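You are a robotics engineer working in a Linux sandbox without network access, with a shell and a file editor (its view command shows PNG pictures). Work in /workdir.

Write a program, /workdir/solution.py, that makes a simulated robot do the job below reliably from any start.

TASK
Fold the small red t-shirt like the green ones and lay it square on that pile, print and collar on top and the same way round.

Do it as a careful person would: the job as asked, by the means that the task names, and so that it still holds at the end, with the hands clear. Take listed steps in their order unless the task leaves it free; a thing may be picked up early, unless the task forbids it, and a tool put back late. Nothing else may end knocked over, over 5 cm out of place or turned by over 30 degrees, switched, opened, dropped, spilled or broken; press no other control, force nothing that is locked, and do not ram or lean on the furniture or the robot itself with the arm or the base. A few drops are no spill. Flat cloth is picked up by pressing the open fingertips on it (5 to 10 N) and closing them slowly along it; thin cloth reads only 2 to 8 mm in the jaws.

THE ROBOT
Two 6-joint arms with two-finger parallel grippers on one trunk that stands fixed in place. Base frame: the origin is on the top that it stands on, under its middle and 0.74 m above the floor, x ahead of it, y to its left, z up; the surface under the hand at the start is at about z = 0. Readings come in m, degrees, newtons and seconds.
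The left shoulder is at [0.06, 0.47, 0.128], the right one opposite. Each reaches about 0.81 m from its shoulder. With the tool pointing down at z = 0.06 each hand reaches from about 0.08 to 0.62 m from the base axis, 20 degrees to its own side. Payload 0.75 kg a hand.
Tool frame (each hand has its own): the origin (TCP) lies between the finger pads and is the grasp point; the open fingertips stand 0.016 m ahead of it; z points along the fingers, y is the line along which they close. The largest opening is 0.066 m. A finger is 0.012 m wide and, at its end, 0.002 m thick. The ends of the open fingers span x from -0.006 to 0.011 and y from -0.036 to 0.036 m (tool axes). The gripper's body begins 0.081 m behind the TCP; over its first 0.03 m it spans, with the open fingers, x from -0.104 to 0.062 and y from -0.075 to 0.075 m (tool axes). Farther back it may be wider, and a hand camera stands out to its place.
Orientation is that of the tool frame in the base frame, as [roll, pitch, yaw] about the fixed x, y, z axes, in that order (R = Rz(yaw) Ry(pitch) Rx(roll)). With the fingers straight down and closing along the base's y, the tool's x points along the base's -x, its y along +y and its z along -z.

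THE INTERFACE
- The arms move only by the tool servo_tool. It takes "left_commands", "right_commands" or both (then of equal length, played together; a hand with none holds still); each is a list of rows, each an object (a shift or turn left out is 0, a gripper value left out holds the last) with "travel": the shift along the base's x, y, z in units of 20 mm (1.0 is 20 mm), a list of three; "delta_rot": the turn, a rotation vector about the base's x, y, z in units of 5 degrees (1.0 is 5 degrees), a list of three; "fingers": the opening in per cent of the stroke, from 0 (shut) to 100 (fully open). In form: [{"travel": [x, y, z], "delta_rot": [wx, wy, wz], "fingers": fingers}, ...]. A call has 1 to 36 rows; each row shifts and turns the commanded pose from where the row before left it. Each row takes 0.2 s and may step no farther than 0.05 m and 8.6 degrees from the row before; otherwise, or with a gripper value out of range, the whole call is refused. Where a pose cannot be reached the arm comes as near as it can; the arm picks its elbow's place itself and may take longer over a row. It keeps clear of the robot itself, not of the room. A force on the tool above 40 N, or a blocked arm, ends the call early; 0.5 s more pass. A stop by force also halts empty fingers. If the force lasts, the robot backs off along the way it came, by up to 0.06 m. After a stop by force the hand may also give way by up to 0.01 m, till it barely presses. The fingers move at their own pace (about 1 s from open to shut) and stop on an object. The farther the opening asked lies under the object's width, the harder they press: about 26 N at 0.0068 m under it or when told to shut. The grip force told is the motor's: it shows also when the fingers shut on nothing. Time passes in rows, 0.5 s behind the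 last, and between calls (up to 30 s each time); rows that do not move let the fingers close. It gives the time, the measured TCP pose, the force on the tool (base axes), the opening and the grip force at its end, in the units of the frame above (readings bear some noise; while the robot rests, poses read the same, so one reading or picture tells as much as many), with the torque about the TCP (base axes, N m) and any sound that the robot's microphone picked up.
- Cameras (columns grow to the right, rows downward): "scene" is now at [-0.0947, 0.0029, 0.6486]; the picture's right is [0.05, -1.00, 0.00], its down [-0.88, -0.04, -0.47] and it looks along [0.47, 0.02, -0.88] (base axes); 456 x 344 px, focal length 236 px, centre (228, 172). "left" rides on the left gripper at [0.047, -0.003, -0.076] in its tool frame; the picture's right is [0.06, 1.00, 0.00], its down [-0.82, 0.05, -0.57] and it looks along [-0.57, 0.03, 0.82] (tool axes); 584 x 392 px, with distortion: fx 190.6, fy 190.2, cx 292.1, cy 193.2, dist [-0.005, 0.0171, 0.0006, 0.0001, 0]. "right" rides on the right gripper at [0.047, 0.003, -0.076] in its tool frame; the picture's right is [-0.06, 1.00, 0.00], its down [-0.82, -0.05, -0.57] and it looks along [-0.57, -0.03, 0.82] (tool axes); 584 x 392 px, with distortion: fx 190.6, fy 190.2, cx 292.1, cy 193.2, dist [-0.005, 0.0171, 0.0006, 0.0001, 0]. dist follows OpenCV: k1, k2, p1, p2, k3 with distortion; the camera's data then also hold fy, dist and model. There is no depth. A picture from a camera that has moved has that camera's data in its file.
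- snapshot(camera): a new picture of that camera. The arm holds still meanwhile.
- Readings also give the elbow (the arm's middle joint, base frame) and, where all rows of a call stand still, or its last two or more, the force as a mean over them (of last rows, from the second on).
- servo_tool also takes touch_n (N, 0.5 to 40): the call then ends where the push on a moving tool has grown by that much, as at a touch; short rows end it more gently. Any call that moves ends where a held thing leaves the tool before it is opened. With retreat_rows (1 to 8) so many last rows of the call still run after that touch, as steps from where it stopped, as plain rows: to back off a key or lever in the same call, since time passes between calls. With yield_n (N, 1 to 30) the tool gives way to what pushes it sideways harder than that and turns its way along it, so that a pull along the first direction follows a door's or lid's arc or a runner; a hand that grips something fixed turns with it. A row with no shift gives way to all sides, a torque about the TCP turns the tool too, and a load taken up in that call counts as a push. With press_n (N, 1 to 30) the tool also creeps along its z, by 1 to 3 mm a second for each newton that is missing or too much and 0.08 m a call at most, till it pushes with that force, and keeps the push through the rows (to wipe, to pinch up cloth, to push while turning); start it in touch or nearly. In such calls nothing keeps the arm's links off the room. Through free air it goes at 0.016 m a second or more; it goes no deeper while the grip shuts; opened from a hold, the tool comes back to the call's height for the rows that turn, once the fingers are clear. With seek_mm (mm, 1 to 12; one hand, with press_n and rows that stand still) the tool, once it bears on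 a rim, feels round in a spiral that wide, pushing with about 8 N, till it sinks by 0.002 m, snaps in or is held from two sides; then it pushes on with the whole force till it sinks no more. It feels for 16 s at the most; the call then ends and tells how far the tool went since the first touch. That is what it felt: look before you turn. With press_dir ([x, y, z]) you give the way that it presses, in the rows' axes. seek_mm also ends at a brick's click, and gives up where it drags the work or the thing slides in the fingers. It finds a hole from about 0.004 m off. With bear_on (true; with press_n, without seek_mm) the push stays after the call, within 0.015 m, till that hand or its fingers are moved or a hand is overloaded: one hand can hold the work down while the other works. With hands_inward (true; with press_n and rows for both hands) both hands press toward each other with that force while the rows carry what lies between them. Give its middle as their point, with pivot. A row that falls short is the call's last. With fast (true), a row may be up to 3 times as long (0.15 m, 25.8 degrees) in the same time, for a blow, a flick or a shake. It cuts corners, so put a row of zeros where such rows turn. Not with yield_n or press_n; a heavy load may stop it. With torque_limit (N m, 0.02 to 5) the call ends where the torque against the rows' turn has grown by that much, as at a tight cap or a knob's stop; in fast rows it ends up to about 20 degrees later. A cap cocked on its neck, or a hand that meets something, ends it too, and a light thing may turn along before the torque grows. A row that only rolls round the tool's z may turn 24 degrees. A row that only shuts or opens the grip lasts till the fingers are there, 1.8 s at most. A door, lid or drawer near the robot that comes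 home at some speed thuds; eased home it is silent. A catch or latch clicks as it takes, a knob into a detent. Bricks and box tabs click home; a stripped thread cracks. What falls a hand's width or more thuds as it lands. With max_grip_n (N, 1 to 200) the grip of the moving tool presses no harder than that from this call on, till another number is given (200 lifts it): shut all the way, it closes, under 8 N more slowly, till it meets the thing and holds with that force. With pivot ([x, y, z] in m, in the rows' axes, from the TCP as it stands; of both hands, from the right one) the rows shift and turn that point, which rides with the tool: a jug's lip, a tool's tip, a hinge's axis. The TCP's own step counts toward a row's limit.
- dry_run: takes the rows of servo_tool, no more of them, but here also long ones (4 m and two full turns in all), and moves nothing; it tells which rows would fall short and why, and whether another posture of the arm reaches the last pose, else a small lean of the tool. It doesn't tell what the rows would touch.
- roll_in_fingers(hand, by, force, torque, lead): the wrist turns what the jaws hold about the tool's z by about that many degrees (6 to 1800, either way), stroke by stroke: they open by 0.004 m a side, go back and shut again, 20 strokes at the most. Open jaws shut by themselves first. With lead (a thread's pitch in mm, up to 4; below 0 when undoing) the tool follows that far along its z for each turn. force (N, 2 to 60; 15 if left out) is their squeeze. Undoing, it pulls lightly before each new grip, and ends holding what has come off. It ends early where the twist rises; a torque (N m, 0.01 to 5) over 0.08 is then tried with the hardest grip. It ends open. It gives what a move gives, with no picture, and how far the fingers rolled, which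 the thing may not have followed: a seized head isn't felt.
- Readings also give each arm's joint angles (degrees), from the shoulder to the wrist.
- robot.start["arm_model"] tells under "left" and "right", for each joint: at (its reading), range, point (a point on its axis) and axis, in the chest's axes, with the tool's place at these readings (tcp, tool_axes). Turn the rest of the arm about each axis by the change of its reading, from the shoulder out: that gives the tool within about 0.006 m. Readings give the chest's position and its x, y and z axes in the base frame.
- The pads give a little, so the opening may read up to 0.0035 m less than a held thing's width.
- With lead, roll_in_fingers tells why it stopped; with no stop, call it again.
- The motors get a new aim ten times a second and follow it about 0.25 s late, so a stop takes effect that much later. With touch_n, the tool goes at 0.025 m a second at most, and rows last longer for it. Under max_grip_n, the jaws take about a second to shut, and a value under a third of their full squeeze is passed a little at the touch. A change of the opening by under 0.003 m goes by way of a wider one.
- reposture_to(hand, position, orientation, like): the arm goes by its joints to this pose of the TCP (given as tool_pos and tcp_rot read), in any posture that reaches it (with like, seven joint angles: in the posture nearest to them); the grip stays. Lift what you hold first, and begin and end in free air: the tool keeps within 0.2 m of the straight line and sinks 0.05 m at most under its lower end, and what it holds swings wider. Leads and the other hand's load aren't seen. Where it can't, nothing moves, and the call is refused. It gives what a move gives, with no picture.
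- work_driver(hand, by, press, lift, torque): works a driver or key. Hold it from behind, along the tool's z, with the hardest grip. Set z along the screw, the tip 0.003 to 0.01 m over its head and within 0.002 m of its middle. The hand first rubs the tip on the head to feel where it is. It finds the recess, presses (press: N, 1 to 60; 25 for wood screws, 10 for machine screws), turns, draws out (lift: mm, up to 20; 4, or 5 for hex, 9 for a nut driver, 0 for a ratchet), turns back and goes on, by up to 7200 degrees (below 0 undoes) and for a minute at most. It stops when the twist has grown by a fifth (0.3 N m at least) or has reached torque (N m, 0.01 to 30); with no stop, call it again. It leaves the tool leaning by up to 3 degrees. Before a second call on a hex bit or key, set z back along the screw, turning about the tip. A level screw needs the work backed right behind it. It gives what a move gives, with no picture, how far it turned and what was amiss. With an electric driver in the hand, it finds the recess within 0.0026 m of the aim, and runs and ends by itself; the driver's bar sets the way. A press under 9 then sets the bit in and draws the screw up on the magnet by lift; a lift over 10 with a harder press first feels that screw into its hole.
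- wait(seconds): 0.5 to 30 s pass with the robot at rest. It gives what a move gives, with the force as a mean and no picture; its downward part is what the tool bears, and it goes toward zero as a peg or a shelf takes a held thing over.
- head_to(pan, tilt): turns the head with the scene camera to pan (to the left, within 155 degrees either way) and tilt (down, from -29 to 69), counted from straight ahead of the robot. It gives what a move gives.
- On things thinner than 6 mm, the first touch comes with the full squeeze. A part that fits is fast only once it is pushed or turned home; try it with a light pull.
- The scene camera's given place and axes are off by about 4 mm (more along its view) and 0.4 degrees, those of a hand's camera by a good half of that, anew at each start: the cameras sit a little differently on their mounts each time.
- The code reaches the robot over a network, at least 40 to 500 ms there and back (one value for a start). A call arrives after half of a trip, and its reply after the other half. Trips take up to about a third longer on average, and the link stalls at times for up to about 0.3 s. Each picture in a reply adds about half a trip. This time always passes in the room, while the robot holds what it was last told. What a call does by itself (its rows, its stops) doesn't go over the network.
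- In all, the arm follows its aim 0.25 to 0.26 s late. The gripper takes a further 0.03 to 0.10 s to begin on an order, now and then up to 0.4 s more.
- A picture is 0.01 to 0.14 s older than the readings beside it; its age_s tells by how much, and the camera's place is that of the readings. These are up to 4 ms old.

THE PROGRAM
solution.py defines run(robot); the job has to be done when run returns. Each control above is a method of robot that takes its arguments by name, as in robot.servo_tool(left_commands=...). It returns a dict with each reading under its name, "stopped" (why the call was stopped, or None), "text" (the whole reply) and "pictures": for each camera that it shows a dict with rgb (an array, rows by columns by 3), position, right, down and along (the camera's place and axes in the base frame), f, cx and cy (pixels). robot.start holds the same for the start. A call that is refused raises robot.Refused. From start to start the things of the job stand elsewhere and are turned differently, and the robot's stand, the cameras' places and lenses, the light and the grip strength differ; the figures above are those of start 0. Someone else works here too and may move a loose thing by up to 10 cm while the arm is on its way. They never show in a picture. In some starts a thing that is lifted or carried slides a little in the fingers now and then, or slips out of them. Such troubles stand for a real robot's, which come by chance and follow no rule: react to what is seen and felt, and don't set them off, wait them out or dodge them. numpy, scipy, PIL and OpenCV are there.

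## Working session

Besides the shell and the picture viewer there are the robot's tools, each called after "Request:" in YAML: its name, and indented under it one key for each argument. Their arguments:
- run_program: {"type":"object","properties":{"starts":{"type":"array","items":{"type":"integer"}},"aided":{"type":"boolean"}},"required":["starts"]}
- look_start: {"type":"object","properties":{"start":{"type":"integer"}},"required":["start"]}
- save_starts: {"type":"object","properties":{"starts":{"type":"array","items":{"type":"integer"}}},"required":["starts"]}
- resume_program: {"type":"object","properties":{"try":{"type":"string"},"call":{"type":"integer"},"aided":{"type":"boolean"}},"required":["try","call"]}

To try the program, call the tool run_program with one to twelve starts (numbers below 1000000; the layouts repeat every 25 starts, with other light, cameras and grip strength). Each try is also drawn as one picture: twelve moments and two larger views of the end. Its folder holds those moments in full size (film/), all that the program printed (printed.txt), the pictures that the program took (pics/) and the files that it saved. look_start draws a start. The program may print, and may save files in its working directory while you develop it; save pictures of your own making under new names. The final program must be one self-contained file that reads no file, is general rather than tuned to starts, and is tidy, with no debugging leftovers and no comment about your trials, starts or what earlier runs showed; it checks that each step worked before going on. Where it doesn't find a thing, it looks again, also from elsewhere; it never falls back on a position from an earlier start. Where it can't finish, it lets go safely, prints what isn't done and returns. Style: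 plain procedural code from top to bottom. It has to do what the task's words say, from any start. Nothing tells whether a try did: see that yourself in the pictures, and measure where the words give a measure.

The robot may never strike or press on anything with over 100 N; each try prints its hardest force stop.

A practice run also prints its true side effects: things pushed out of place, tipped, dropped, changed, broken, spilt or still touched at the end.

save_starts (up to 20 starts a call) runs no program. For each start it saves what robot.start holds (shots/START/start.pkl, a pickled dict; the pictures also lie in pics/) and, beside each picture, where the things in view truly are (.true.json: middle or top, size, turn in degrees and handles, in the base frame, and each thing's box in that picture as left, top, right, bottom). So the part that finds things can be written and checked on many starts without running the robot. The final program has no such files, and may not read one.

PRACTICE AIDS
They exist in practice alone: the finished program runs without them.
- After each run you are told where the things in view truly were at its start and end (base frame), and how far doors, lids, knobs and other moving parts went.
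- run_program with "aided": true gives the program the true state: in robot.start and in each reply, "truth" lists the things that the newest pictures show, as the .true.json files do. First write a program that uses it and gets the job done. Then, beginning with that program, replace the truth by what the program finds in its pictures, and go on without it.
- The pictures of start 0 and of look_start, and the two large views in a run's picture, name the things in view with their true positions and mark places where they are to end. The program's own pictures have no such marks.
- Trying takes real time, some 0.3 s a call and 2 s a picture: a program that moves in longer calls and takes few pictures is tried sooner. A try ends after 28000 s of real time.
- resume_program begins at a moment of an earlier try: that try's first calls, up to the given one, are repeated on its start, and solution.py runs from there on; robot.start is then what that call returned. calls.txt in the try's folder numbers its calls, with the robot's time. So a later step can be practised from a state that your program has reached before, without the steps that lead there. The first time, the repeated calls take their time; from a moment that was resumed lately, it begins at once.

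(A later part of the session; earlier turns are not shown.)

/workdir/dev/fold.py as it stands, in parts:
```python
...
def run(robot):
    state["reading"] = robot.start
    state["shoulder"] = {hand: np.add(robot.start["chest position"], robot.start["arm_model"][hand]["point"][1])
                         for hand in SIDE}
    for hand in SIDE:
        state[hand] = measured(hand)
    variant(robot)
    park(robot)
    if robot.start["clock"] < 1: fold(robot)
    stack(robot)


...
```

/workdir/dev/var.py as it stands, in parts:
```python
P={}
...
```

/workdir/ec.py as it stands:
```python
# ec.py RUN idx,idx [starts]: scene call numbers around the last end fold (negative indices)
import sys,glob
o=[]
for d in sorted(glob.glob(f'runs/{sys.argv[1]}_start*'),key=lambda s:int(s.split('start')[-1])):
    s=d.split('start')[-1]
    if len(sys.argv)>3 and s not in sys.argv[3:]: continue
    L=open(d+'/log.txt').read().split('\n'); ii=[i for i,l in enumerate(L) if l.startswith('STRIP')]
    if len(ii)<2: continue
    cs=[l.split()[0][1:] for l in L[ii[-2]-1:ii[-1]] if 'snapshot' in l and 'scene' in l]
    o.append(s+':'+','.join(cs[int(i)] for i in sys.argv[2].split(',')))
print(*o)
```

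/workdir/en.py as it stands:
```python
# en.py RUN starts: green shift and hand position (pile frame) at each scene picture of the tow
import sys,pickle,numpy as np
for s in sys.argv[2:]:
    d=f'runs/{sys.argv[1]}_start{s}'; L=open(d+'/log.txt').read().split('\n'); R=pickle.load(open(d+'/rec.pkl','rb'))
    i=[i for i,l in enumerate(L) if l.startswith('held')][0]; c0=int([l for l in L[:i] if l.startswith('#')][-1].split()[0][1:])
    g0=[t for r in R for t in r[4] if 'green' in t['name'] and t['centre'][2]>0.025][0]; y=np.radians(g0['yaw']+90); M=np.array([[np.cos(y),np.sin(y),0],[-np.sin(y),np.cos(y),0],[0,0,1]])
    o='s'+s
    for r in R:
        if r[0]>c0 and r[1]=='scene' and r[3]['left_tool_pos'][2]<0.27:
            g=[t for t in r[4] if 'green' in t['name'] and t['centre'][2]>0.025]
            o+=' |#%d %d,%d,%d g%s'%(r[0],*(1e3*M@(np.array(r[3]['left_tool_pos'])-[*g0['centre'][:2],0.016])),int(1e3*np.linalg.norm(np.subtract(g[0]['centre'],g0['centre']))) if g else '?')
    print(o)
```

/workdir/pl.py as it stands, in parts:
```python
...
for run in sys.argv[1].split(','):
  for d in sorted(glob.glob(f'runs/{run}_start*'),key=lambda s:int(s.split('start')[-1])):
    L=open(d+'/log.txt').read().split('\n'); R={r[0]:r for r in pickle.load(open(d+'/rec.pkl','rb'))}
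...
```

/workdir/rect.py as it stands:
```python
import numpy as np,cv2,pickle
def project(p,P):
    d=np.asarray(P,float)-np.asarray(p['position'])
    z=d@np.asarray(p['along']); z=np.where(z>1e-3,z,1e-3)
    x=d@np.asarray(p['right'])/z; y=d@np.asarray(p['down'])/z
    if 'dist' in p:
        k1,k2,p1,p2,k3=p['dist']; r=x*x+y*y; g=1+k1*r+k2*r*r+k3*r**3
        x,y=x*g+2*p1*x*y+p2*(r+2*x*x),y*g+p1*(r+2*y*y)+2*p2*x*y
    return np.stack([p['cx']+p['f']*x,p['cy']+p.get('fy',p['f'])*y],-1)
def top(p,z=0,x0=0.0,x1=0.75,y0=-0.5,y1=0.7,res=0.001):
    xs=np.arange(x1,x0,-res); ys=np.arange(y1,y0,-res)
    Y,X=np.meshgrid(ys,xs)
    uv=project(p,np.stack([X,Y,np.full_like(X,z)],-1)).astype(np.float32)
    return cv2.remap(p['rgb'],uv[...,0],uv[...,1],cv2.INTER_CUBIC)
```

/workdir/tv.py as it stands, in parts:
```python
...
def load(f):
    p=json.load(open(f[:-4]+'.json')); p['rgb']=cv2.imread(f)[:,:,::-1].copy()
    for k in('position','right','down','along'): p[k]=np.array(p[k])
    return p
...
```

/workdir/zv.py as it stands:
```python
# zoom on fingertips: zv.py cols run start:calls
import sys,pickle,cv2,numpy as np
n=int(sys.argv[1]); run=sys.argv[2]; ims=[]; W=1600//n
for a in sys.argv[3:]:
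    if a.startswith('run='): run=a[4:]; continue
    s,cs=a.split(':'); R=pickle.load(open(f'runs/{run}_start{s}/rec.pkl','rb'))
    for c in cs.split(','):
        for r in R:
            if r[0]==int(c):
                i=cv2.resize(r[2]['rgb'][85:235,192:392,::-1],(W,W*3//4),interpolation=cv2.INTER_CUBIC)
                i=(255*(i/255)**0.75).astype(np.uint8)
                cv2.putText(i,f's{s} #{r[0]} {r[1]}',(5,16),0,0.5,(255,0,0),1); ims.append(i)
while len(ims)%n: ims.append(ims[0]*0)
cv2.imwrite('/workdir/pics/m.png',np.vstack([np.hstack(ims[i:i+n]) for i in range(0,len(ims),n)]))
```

View /workdir/pics/m.png

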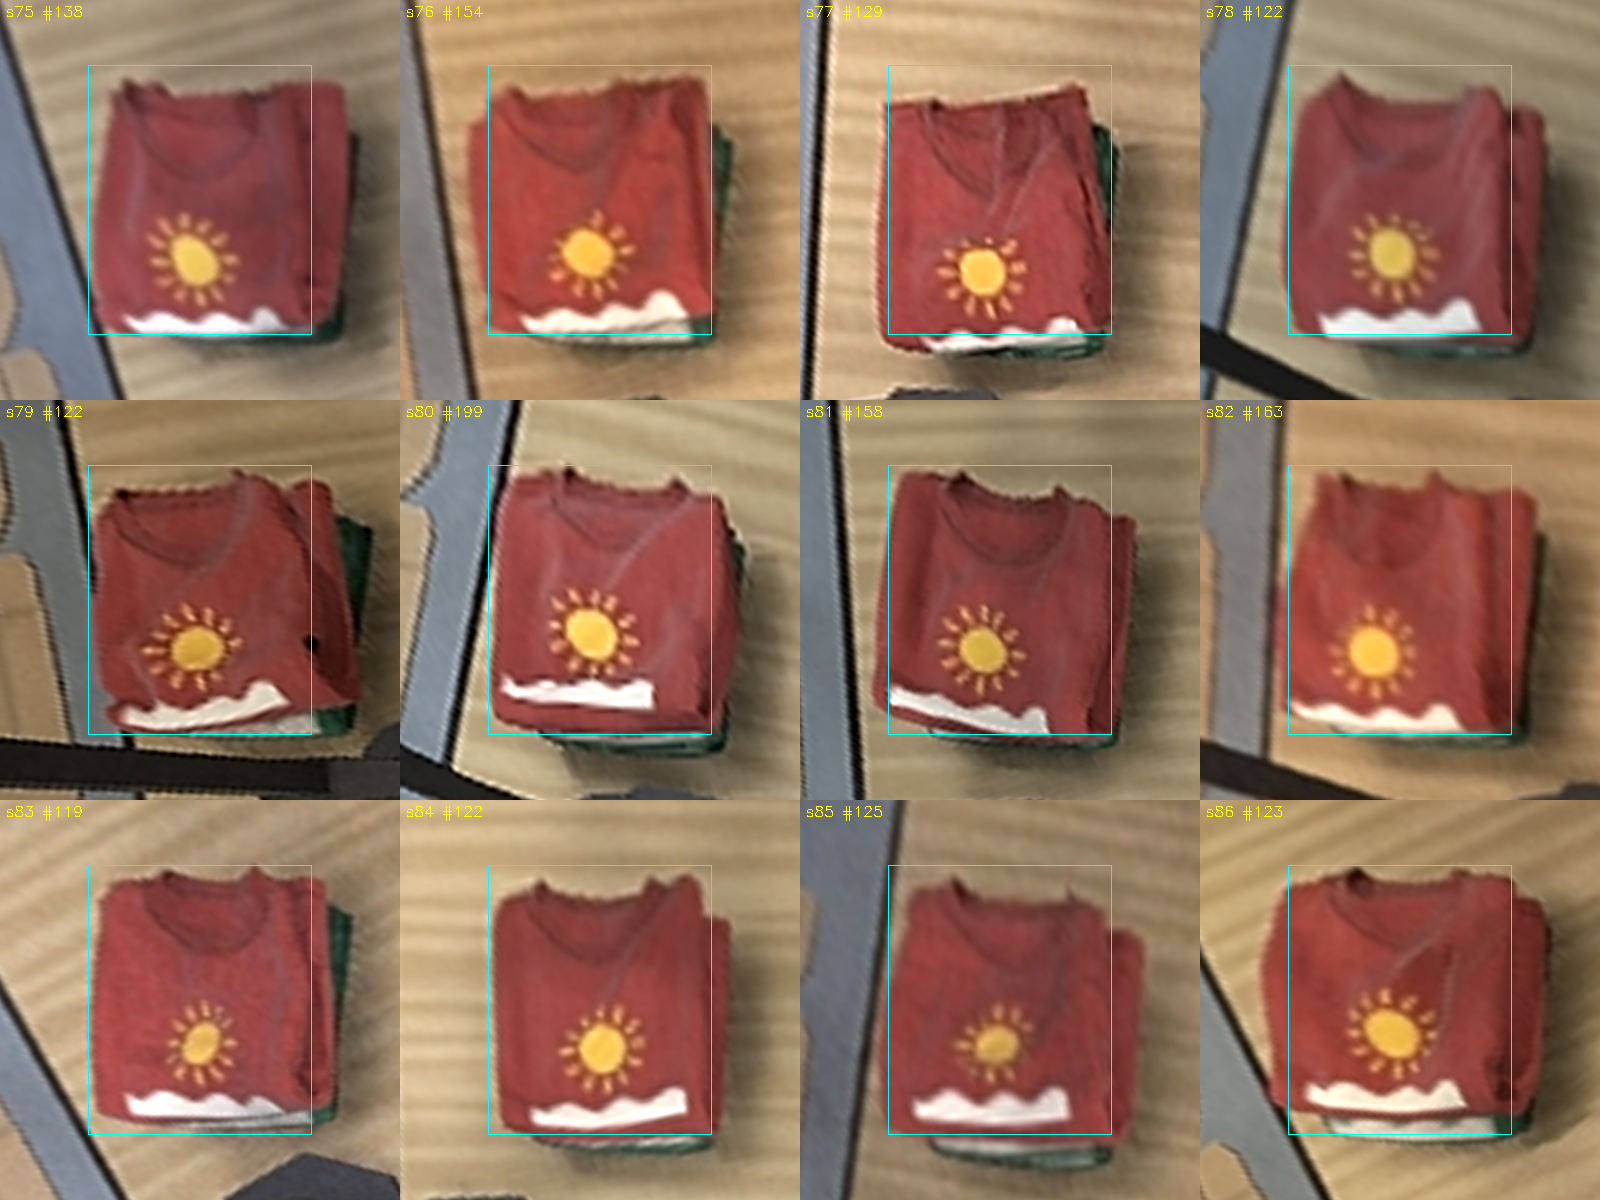

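```bash
cd /workdir && python3 pl.py 018 0.0 0.22 | sort -k2,2 -s | cut -c5-; python3 rv.py 6 018 box=0.35,0.65,-0.15,0.15,0.02 $(python3 ec.py 018 -2,-1)
```

```text
s75 68,71 r tip  133  -50 lean -10 tilt  6.8  2.6 Fz 11.5  8.3 dz -0.4 W 1.3 of [44, 42]
s75 85,88 r tip  134  -49 lean -11 tilt  9.6  5.7 Fz 13.0  8.4 dz -1.9 W 1.7 of [41, 41]
s75 84,87 l tip  141   69 lean -11 tilt  9.6  5.8 Fz 13.9 10.1 dz -1.9 W 1.7 of [41, 41]
s75 67,70 l tip  149   66 lean -10 tilt  6.6  2.8 Fz 14.3  9.3 dz -1.1 W 1.4 of [44, 42]
s76 97,104 l tip  134   69 lean -11 tilt  4.8  1.2 Fz 10.7  7.6 dz  0.1 W 1.7 of [38, 45]
s76 82,85 l tip  136   65 lean  -8 tilt  9.9  5.2 Fz 11.3  8.0 dz -2.6 W 0.0 of [39, 47]
s76 98,105 r tip  148  -47 lean -11 tilt  5.1  1.4 Fz 12.2  8.0 dz  1.6 W 2.9 of [38, 45]
s76 63,70 l tip  149   60 lean  -7 tilt  7.0  3.5 Fz  9.7 10.3 dz -1.6 W 0.0 of [44, 42]
s76 64,71 r tip  150  -69 lean  -7 tilt  6.9  3.5 Fz 10.1  7.2 dz  0.5 W 2.0 of [44, 42]
s76 83,86 r tip  153  -62 lean  -8 tilt  9.8  5.8 Fz 13.5 11.4 dz -1.2 W 2.6 of [39, 47]
s77 67,70 l tip  148   45 lean -11 tilt  6.8  2.7 Fz 12.7  8.8 dz -1.4 W 2.2 of [42, 43]
s77 68,71 r tip  151  -61 lean -11 tilt  6.8  3.1 Fz 15.1 11.6 dz  0.4 W 2.4 of [42, 43]
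s78 68,71 r tip  157  -67 lean  -7 tilt  6.8  2.6 Fz  7.4 10.8 dz  0.4 W 5.3 of [42, 44]
s78 67,70 l tip  164   71 lean  -6 tilt  6.9  2.9 Fz  9.8  8.7 dz  0.4 W 5.3 of [42, 44]
s79 67,70 r tip  152  -11 lean -12 tilt  7.0  2.8 Fz 17.4 11.9 dz -1.4 W 2.5 of [41, 43]
s79 66,69 l tip  166   80 lean -12 tilt  6.8  2.9 Fz 15.2 12.7 dz  0.2 W 3.2 of [41, 43]
s80 146,149 r tip  138  -60 lean -14 tilt  7.8  3.5 Fz  7.3  6.5 dz -1.5 W 2.0 of [42, 45]
s80 122,129 r tip  142  -67 lean -12 tilt 11.6  8.3 Fz  7.0 13.2 dz -2.9 W 2.3 of [39, 42]
s80 145,148 l tip  149   63 lean -14 tilt  7.8  3.9 Fz 10.1  8.0 dz -0.4 W 3.9 of [42, 45]
s80 106,109 r tip  151  -67 lean  -8 tilt  4.7  0.7 Fz 12.5 11.0 dz  0.0 W 0.0 of [47, 39]
s80 121,128 l tip  162   60 lean -12 tilt 11.7  8.9 Fz 16.3  8.2 dz -1.8 W 3.9 of [39, 42]
s80 86,93 r tip  167  -64 lean -11 tilt  9.9  6.1 Fz 10.9 13.0 dz -2.5 W 0.0 of [41, 43]
s80 65,68 l tip  171   69 lean  -7 tilt  6.7  3.0 Fz 11.7  9.1 dz -0.1 W 4.3 of [44, 41]
s80 85,92 l tip  171   70 lean -11 tilt  9.7  6.3 Fz 10.4  8.4 dz -2.2 W 2.3 of [41, 43]
s80 105,108 l tip  174   73 lean  -8 tilt  4.6  0.9 Fz  9.8 10.9 dz  0.8 W 3.5 of [47, 39]
s80 66,69 r tip  174  -79 lean  -7 tilt  6.9  2.4 Fz  7.2  7.6 dz -1.0 W 2.3 of [44, 41]
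s81 68,71 r tip  161  -44 lean -11 tilt  6.9  2.5 Fz 16.2 13.4 dz -0.7 W 1.5 of [46, 42]
s81 105,108 r tip  162  -36 lean -16 tilt  4.9  0.5 Fz 13.5  7.8 dz  0.1 W 3.0 of [46, 43]
s81 84,87 r tip  164  -42 lean -15 tilt  9.9  5.7 Fz 12.2  8.7 dz -1.8 W 1.9 of [47, 42]
s81 67,70 l tip  170   66 lean -10 tilt  6.9  2.6 Fz 10.8  7.3 dz -1.3 W 2.3 of [46, 42]
s81 104,107 l tip  174   64 lean -16 tilt  4.7  0.8 Fz 16.3  9.3 dz -0.4 W 4.6 of [46, 43]
s81 83,86 l tip  174   53 lean -15 tilt 10.0  5.4 Fz 13.7  4.7 dz -2.6 W 2.3 of [47, 42]
s82 101,104 r tip  137  -66 lean -10 tilt  4.8  0.5 Fz 10.6  5.7 dz  0.1 W 1.7 of [42, 42]
s82 85,88 r tip  148  -64 lean  -8 tilt  9.7  5.4 Fz  9.9  5.5 dz -1.9 W 0.0 of [48, 44]
s82 100,103 l tip  152   50 lean -10 tilt  4.9  0.7 Fz  8.7  9.7 dz  1.3 W 2.1 of [42, 42]
s82 69,72 r tip  162  -59 lean  -7 tilt  6.8  2.3 Fz 11.6  6.4 dz -0.8 W 0.0 of [45, 44]
s82 84,87 l tip  167   64 lean  -8 tilt  9.9  5.8 Fz 10.2  8.6 dz -0.8 W 2.3 of [48, 44]
s82 68,71 l tip  171   70 lean  -7 tilt  7.0  2.8 Fz  7.5  9.8 dz  0.3 W 4.2 of [45, 44]
s83 64,67 l tip  155   44 lean -13 tilt  7.2  3.0 Fz 12.8 10.6 dz  0.3 W 2.7 of [40, 43]
s83 65,68 r tip  163  -61 lean -13 tilt  6.6  2.6 Fz 10.4  7.7 dz -0.6 W 2.1 of [40, 43]
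s84 67,70 l tip  166   55 lean  -6 tilt  6.9  2.8 Fz 12.1  8.4 dz -1.1 W 5.5 of [43, 43]
s84 68,71 r tip  170  -71 lean  -7 tilt  7.2  3.3 Fz  8.8 13.5 dz  1.3 W 3.1 of [43, 43]
s85 70,73 l tip  164   40 lean -11 tilt  6.9  2.9 Fz 13.0  9.3 dz -0.1 W 3.0 of [42, 41]
s85 71,74 r tip  166  -65 lean -12 tilt  7.1  3.0 Fz 12.3 12.3 dz -0.8 W 3.0 of [42, 41]
s86 68,71 l tip  161   49 lean  -6 tilt  6.8  3.1 Fz 12.9 11.5 dz  0.0 W 2.2 of [44, 44]
s86 69,72 r tip  173  -73 lean  -6 tilt  6.8  2.9 Fz 14.0  6.9 dz  0.3 W 2.6 of [44, 44]
```

View /workdir/pics/m.png

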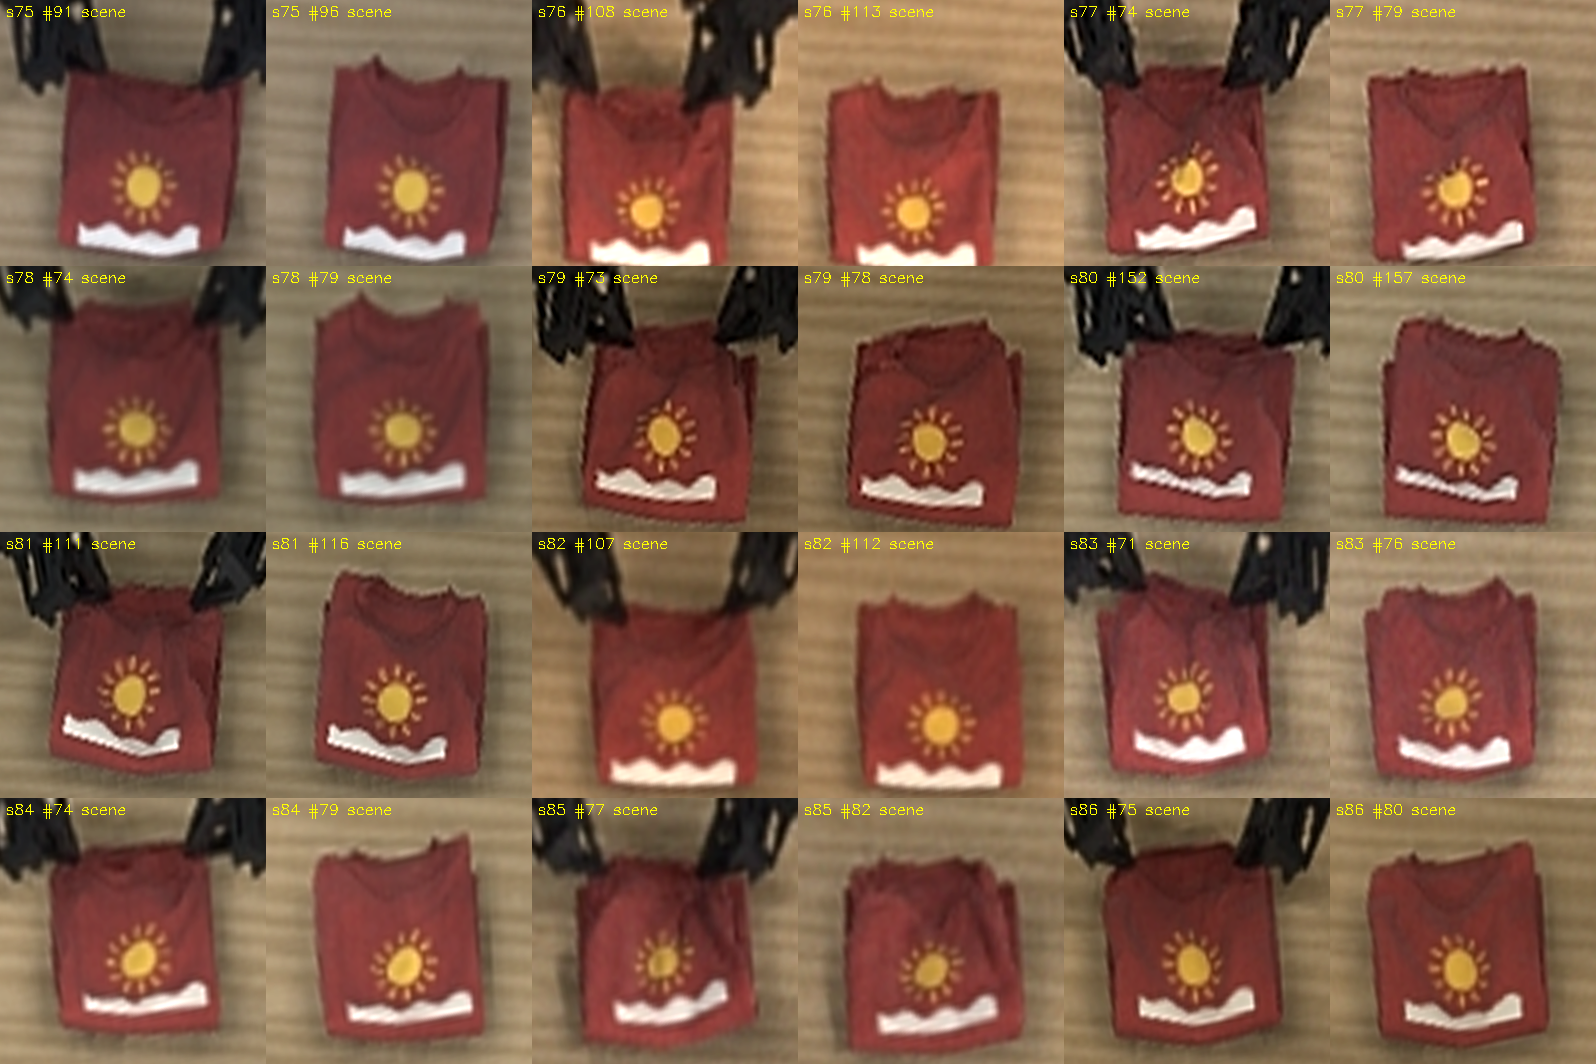

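```bash
cd /workdir && python3 zv.py 6 018 76:63,70,82,85 80:66,69,86,93,106,109 82:69,72,85,88 78:67,70,68,71 84:67,70 86:68,71,69,72
```

```text
(no output)
```

View /workdir/pics/m.png

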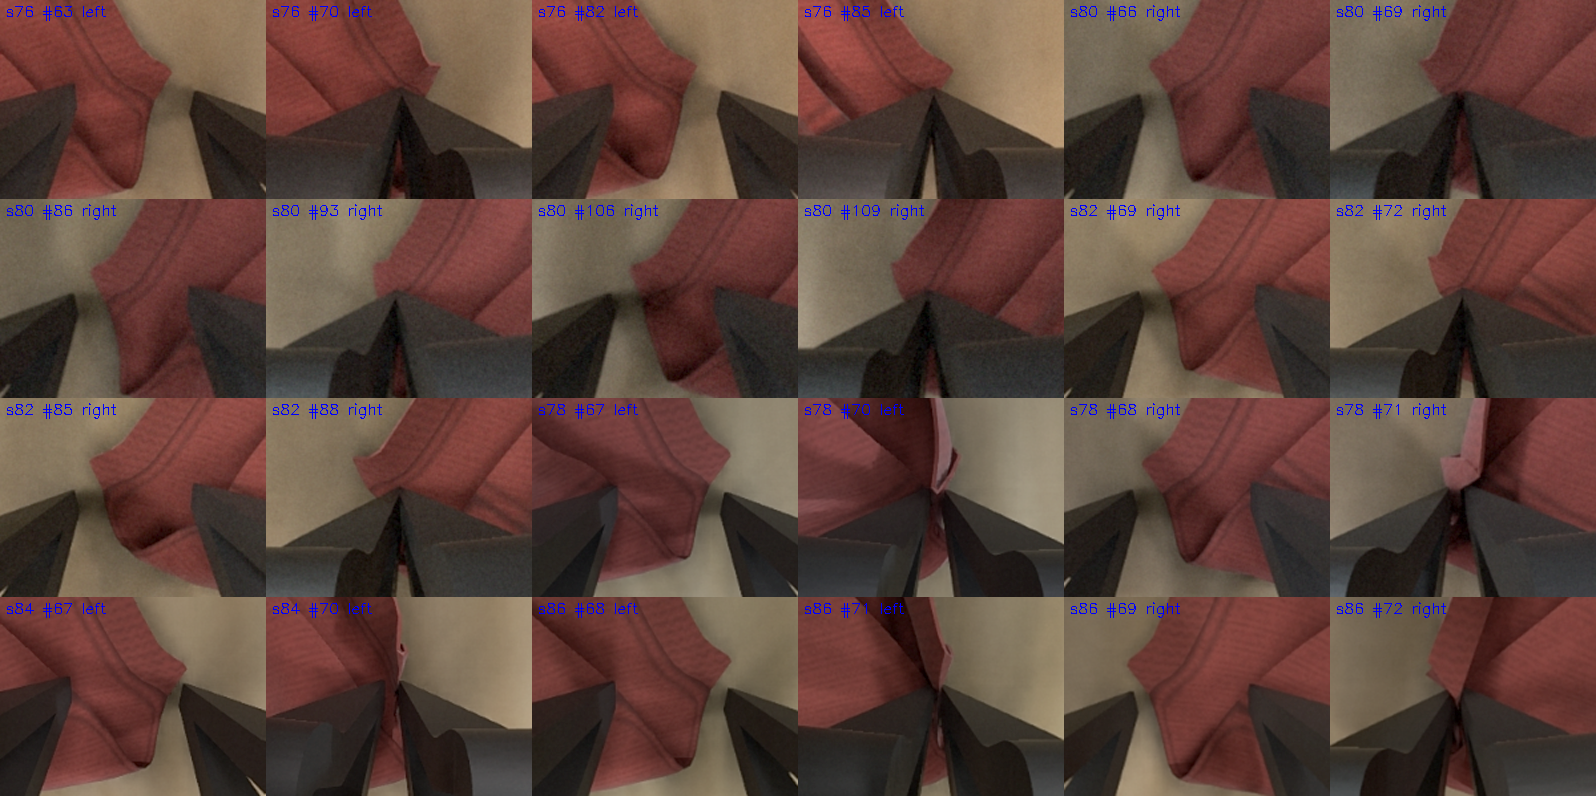

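```bash
cd /workdir && cat > iv.py <<'E'
# iv.py cols RUN [starts]: last left-hand picture (inspection), rectified from above
import sys,glob,pickle,cv2,numpy as np
n=int(sys.argv[1]); ims=[]; W=1600//n; S=0.30
for run in sys.argv[2].split(','):
 for d in sorted(glob.glob(f'runs/{run}_start*'),key=lambda s:int(s.split('start')[-1])):
    s=d.split('start')[-1]
    if len(sys.argv)>3 and s not in sys.argv[3:]: continue
    R=pickle.load(open(d+'/rec.pkl','rb')); p=[r for r in R if r[1]=='left'][-1][2]
    K=np.array([[p['f'],0,p['cx']],[0,p['fy'],p['cy']],[0,0,1]]); M=np.array([p['right'],p['down'],p['along']]); o=np.array(p['position'])
    f=p['rgb'].astype(float); m=np.argwhere((f[...,0]-2*f[...,1]+np.minimum(f[...,1],f[...,2]))/(f[...,0]+15)>0.3)[:,::-1]
    ray=np.c_[(m-K[:2,2])/p['f'],np.ones(len(m))]@M; q=o+ray*(0.06-o[2])/ray[:,2:]; c=np.percentile(q,[1,99],axis=0).mean(0)
    gc=np.array([*M[0][:2],0]); gc/=np.linalg.norm(gc); gc*=np.sign(gc[1]); ga=np.cross(gc,[0,0,1])
    t=np.linspace(S/2,-S/2,W); P=(c+t[:,None,None]*ga+t[None,:,None]*gc-o)@M.T
    uv=(P[...,:2]/P[...,2:]*p['f']+K[:2,2]).astype(np.float32); i=cv2.remap(p['rgb'],uv,None,cv2.INTER_CUBIC)[:,:,::-1]
    i=np.clip(i*(175/np.median(i[...,2])),0,255).astype(np.uint8); cv2.putText(i,'s'+s,(5,16),0,0.5,(255,0,0),1); ims.append(i)
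while len(ims)%n: ims.append(ims[0]*0)
cv2.imwrite('/workdir/pics/m.png',np.vstack([np.hstack(ims[i:i+n]) for i in range(0,len(ims),n)]))
E
python3 iv.py 6 015,018
```

```text
(no output)
```

View /workdir/pics/m.png

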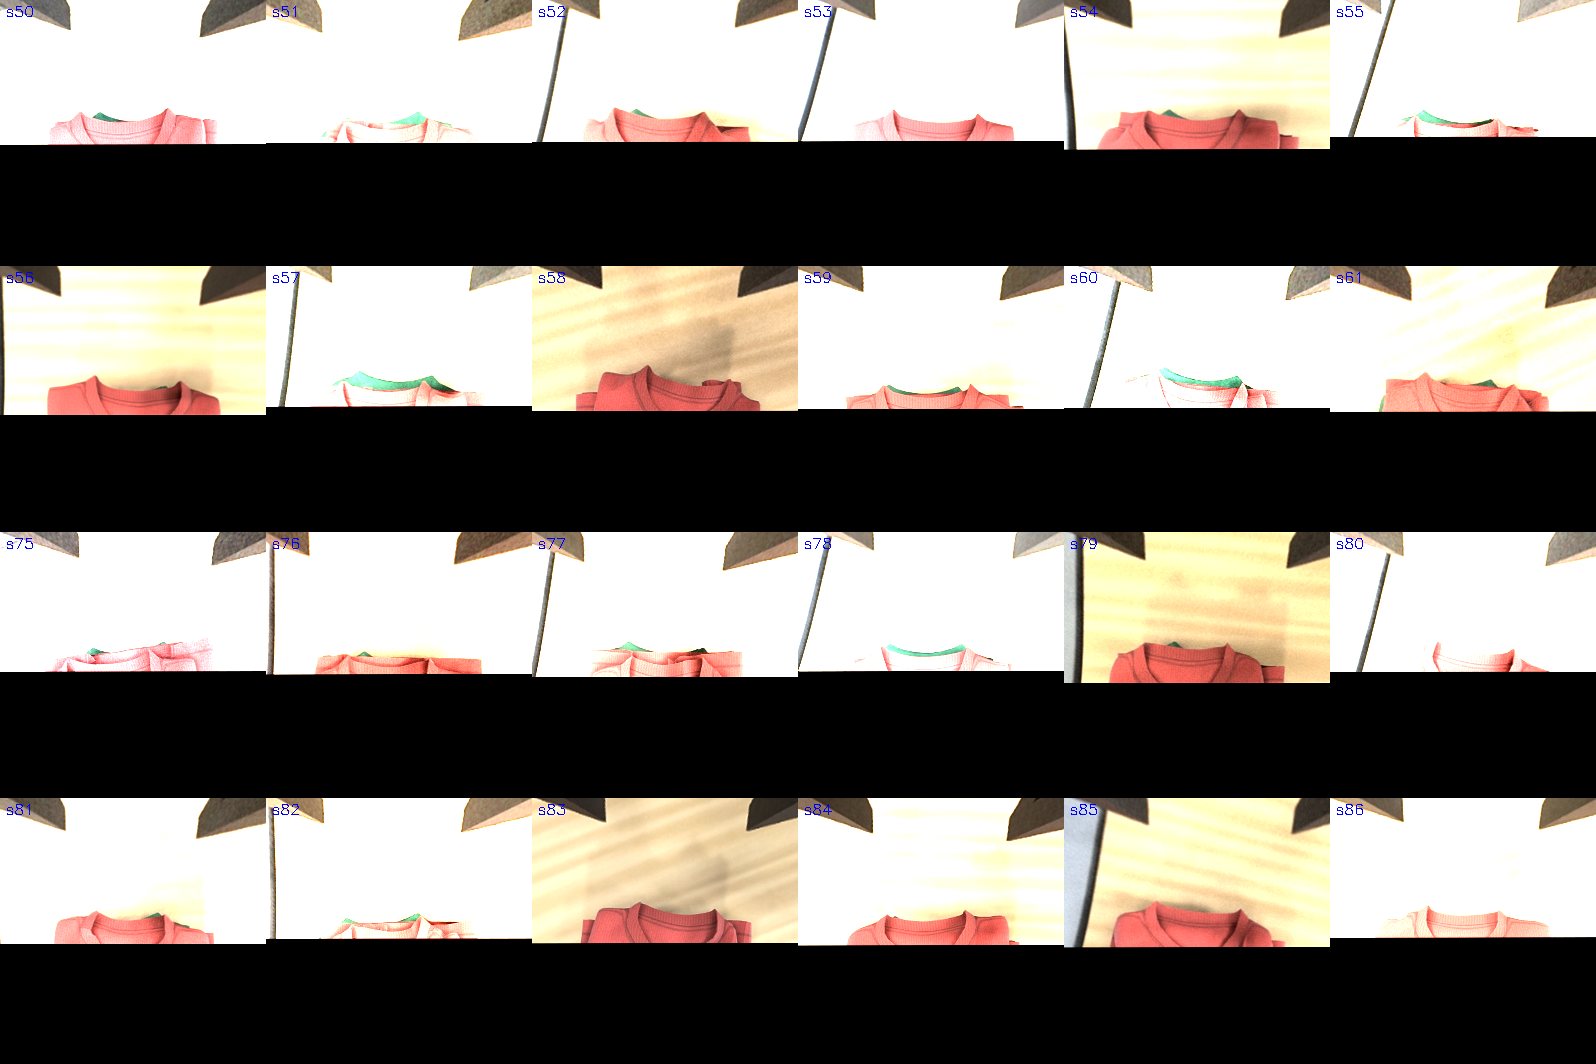

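```bash
cd /workdir && sed -i 's/175\/np.median(i\[...,2\])/190\/np.percentile(i[...,2],75)/' iv.py && python3 el.py 018; for s in $(seq 75 86); do echo -n "$s "; grep -E '^(gap|off)' runs/018_start$s/log.txt | tr '\n' ' ' | tr -s ' '; echo; done; python3 en.py 018 79 81 | cut -c1-170; python3 gv.py 6 018 $(python3 en.py 018 79 81 76 82 | sed -E 's/^s([0-9]+) \|#([0-9]+)[^#]*#([0-9]+)[^#]*#([0-9]+)[^#]*#([0-9]+)[^#]*#([0-9]+).*/\1:\2,\3,\4,\5,\6,-1/')
```

```text
018 75 held -86  79 (137) dir 142 start  -0.3 true  -5.6   0.0   0.1  -0.4  -0.9  -0.9   0.5   0.5 seen  -6.4 z  90 green 1
018 76 held -81  75 (137) dir 141 start  -4.9 true  -1.6   4.0   5.7   3.6  -0.1  -0.1   3.9   3.8 seen   4.7 z 106 green 0
018 77 held -89  78 (139) dir 143 start  -2.7 true   2.9   8.5  10.6   7.2   5.5   5.5   8.2   9.5 seen   9.7 z 116 green 0
018 78 held -91  80 (139) dir 143 start   1.8 true  -2.7   0.1   1.2   0.6  -1.7  -1.7  -2.7  -2.5 seen  -5.0 z  94 green 1
018 79 held -86  77 (138) dir 142 start  -3.0 true   4.6   9.3   9.6   8.6   5.0   5.0   6.7   8.2 seen   7.3 z 109 green 0
018 80 held -89  80 (138) dir 144 start  -1.9 true  -2.0   2.7   0.9   0.2  -2.3  -2.3  -2.7  -2.7 seen  -0.2 z 115 green 0
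018 81 held -84  74 (139) dir 142 start  -3.1 true  -6.5  -0.7  -1.2  -1.1  -4.2  -4.2  -4.6  -5.4 seen  -5.5 z  93 green 0
018 82 held -78  71 (138) dir 142 start  -2.4 true  -3.2  -0.4  -3.5  -5.8  -6.2  -6.2  -6.4  -6.4 seen -10.0 z 106 green 0
018 83 held -84  75 (138) dir 143 start   4.3 true   2.9   7.9   8.1   5.0   3.4   3.4   2.5   2.1 seen   0.5 z 114 green 0
018 84 held -84  70 (140) dir 144 start   0.4 true  -5.5   1.3   3.7   4.6   2.9   2.9   2.8   3.3 seen  -0.3 z  92 green 0
018 85 held -86  84 (135) dir 142 start -16.8 true -23.9 -12.7  -8.9  -4.9  -6.4  -6.4  -6.6  -6.5 seen  -6.9 z  98 green 0
018 86 held -80  76 (136) dir 142 start   5.3 true   0.2   5.6   4.4   1.8   0.0   0.0  -2.2  -2.2 seen  -3.9 z 113 green 10
75 gap 0.029 -0.006 6.8 gap 0.013 -0.004 3.9 off [0.004 0.002 0.097] 0.011 
76 gap 0.022 0.013 2.1 gap 0.008 0.006 -5.8 off [-0.003 -0.003 -0.102] 0.012 
77 gap 0.027 0.015 -4.6 gap 0.01 0.014 -10.5 off [-0.006 -0.009 -0.169] 0.022 off [ 0.005 0.002 -0.039] 0.008 
78 gap 0.029 -0.009 3.7 gap 0.012 -0.007 4.6 off [0.006 0.004 0.086] 0.013 
79 gap 0.038 0.008 3.7 gap 0.014 0.006 -4.1 off [-0.005 0.001 -0.156] 0.018 
80 gap 0.024 -0.002 2.0 gap 0.013 -0.002 0.8 off [-0.001 -0. -0.014] 0.002 
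81 gap 0.023 -0.007 2.3 gap 0.012 -0.006 1.9 off [0.001 0.001 0.074] 0.007 
82 gap 0.025 -0.013 9.0 gap 0.011 -0.013 6.4 off [0.002 0.011 0.158] 0.024 off [-0. 0.007 0.153] 0.02 
83 gap 0.04 -0.006 1.7 gap 0.018 -0.001 -0.5 off [-0.002 -0. -0.019] 0.003 
84 gap 0.025 -0.0 0.0 gap 0.01 -0.0 -0.6 off [-0.002 0.001 0.009] 0.002 
85 gap 0.029 -0.011 6.8 gap 0.011 -0.01 7.3 off [0.003 0.008 0.106] 0.016 
86 gap 0.03 -0.002 0.0 gap 0.011 -0.0 -2.0 off [-0.005 0.002 0.04 ] 0.009 
s79 |#105 126,-89,108 g0 |#107 78,-52,109 g0 |#109 31,-15,109 g0 |#111 -14,20,107 g0 |#113 -60,56,76 g0 |#114 -60,56,76 g0 |#116 -85,67,65 g0
s81 |#141 122,-93,93 g0 |#143 74,-55,95 g0 |#145 28,-19,99 g0 |#147 -18,16,90 g0 |#149 -66,52,70 g0 |#150 -66,52,70 g0 |#152 -77,64,60 g0
```

View /workdir/pics/m.png

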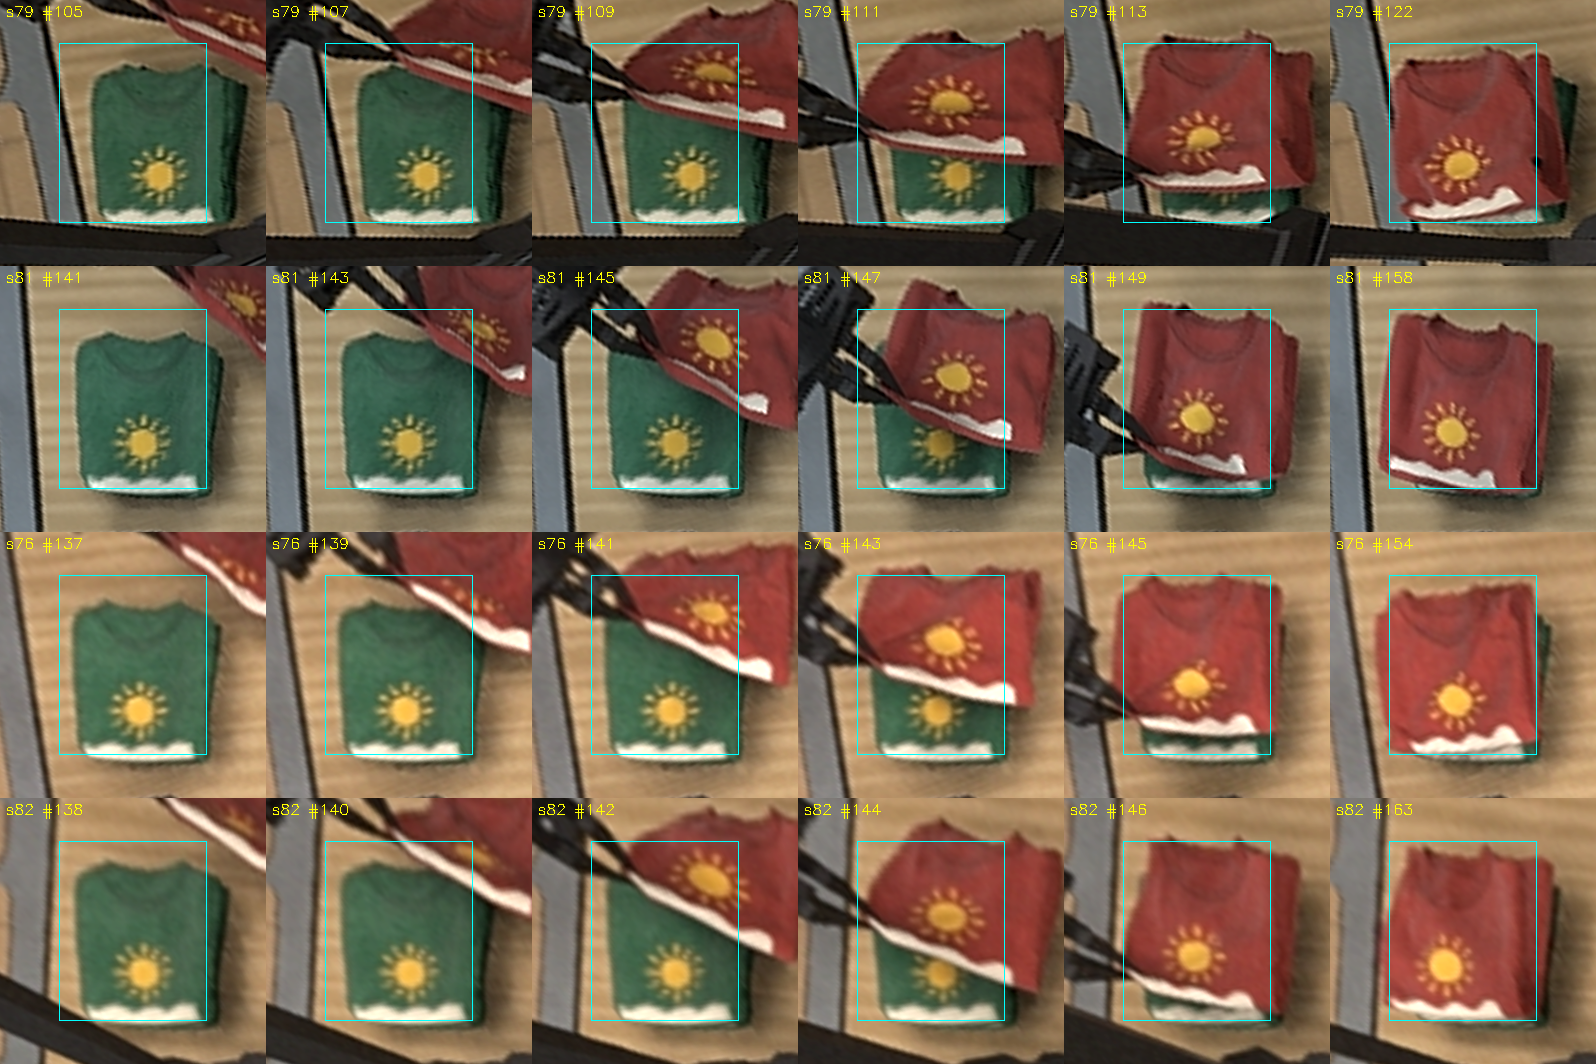

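```bash
cd /workdir && for s in 77 82; do sed -n '/^off/,/^SLID/p' runs/018_start$s/log.txt | head -9 | cut -c1-120; done; python3 ev.py 018 all | grep -E 's(77|82)' | cut -c1-150
```

```text
off [-0.006 -0.009 -0.169] 0.022
#122 servo_tool t=196.4 real=1423 | l n=9 tip [301 428  87] lag [-2  1  0] F [1.0, -0.2, 1.6] w 66.0
#123 servo_tool t=197.8 real=1431 | l n=4 tip [303 427  54] lag [0 0 1] F [0.1, 1.2, 4.3] w 66.0
#124 servo_tool t=199.5 real=1456 | l n=5 tip [292 414  52] lag [ 3  5 -1] F [5.6, 1.0, 6.5] w 65.5
SLID
off [ 0.005  0.002 -0.039] 0.008
#130 servo_tool t=207.8 real=1478 | l n=8 tip [420 428 166] lag [-1 -1 -6] F [3.5, 0.3, 1.3] w 66.0
#131 snapshot t=None real=1479 left
#132 servo_tool t=210.4 real=1482 | l n=9 tip [379 421 295] lag [-1  1 -5] F [-3.1, 1.2, -2.4] w 66.0 | r n=9 tip [ 381 
off [0.002 0.011 0.158] 0.024
#156 servo_tool t=248.4 real=1569 | l n=9 tip [298 635  85] lag [-2  3 -2] F [0.7, -0.5, 1.4] w 65.9
#157 servo_tool t=249.9 real=1575 | l n=4 tip [299 634  52] lag [-1  1 -1] F [-0.6, -0.4, 4.6] w 65.9
#158 servo_tool t=251.8 real=1592 | l n=5 tip [302 650  50] lag [-1 -5 -3] F [-2.7, -4.0, 5.7] w 65.7
SLID
off [-0.     0.007  0.153] 0.02
#164 servo_tool t=260.0 real=1607 | l n=8 tip [428 623 169] lag [-3  2 -3] F [0.2, -0.9, 1.1] w 65.9
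#165 snapshot t=None real=1608 left
#166 servo_tool t=262.8 real=1610 | l n=9 tip [380 423 296] lag [ 0  3 -4] F [-3.4, 0.1, -1.4] w 65.9 | r n=9 tip [ 381 
s77 #79  ang   2.0 L 201 W 181/181 skew  -8 neck 196, -5 hem 193, 16 top 43 z 14
s77 #91  ang   1.6 L 200 W 183/180 skew -10 neck 194, -6 hem 191, 16 top 43 z 13
s77 #121 ang  13.0 L 208 W 179/177 skew  -4 neck 197, -3 hem 201, 14 top 79 z 54 | dang 10.0 near  -3  32 left -17  18 right  -4  33 neck -19, 21
s77 #129 ang   6.7 L 210 W 181/178 skew   2 neck 195, -9 hem 202, 18 top 78 z 54 | dang  3.7 near  -3   6 left -10   2 right  -2  13 neck -33, -2
s82 #112 ang   1.8 L 204 W 175/180 skew   2 neck 205,  2 hem 197, -8 top 45 z 13
s82 #124 ang   3.8 L 204 W 174/179 skew   3 neck 205,  2 hem 197, -9 top 43 z 13
s82 #155 ang  -1.4 L 210 W 171/183 skew   4 neck 200,  8 hem 203,-14 top 74 z 53 | dang -4.4 near  12  -5 left -14 -24 right   5 -17 neck -26,-12
s82 #163 ang  -1.4 L 210 W 172/182 skew  -1 neck 198, 13 hem 203,-16 top 74 z 53 | dang -4.4 near  10  -2 left -13 -24 right   4 -16 neck -27, -7
```

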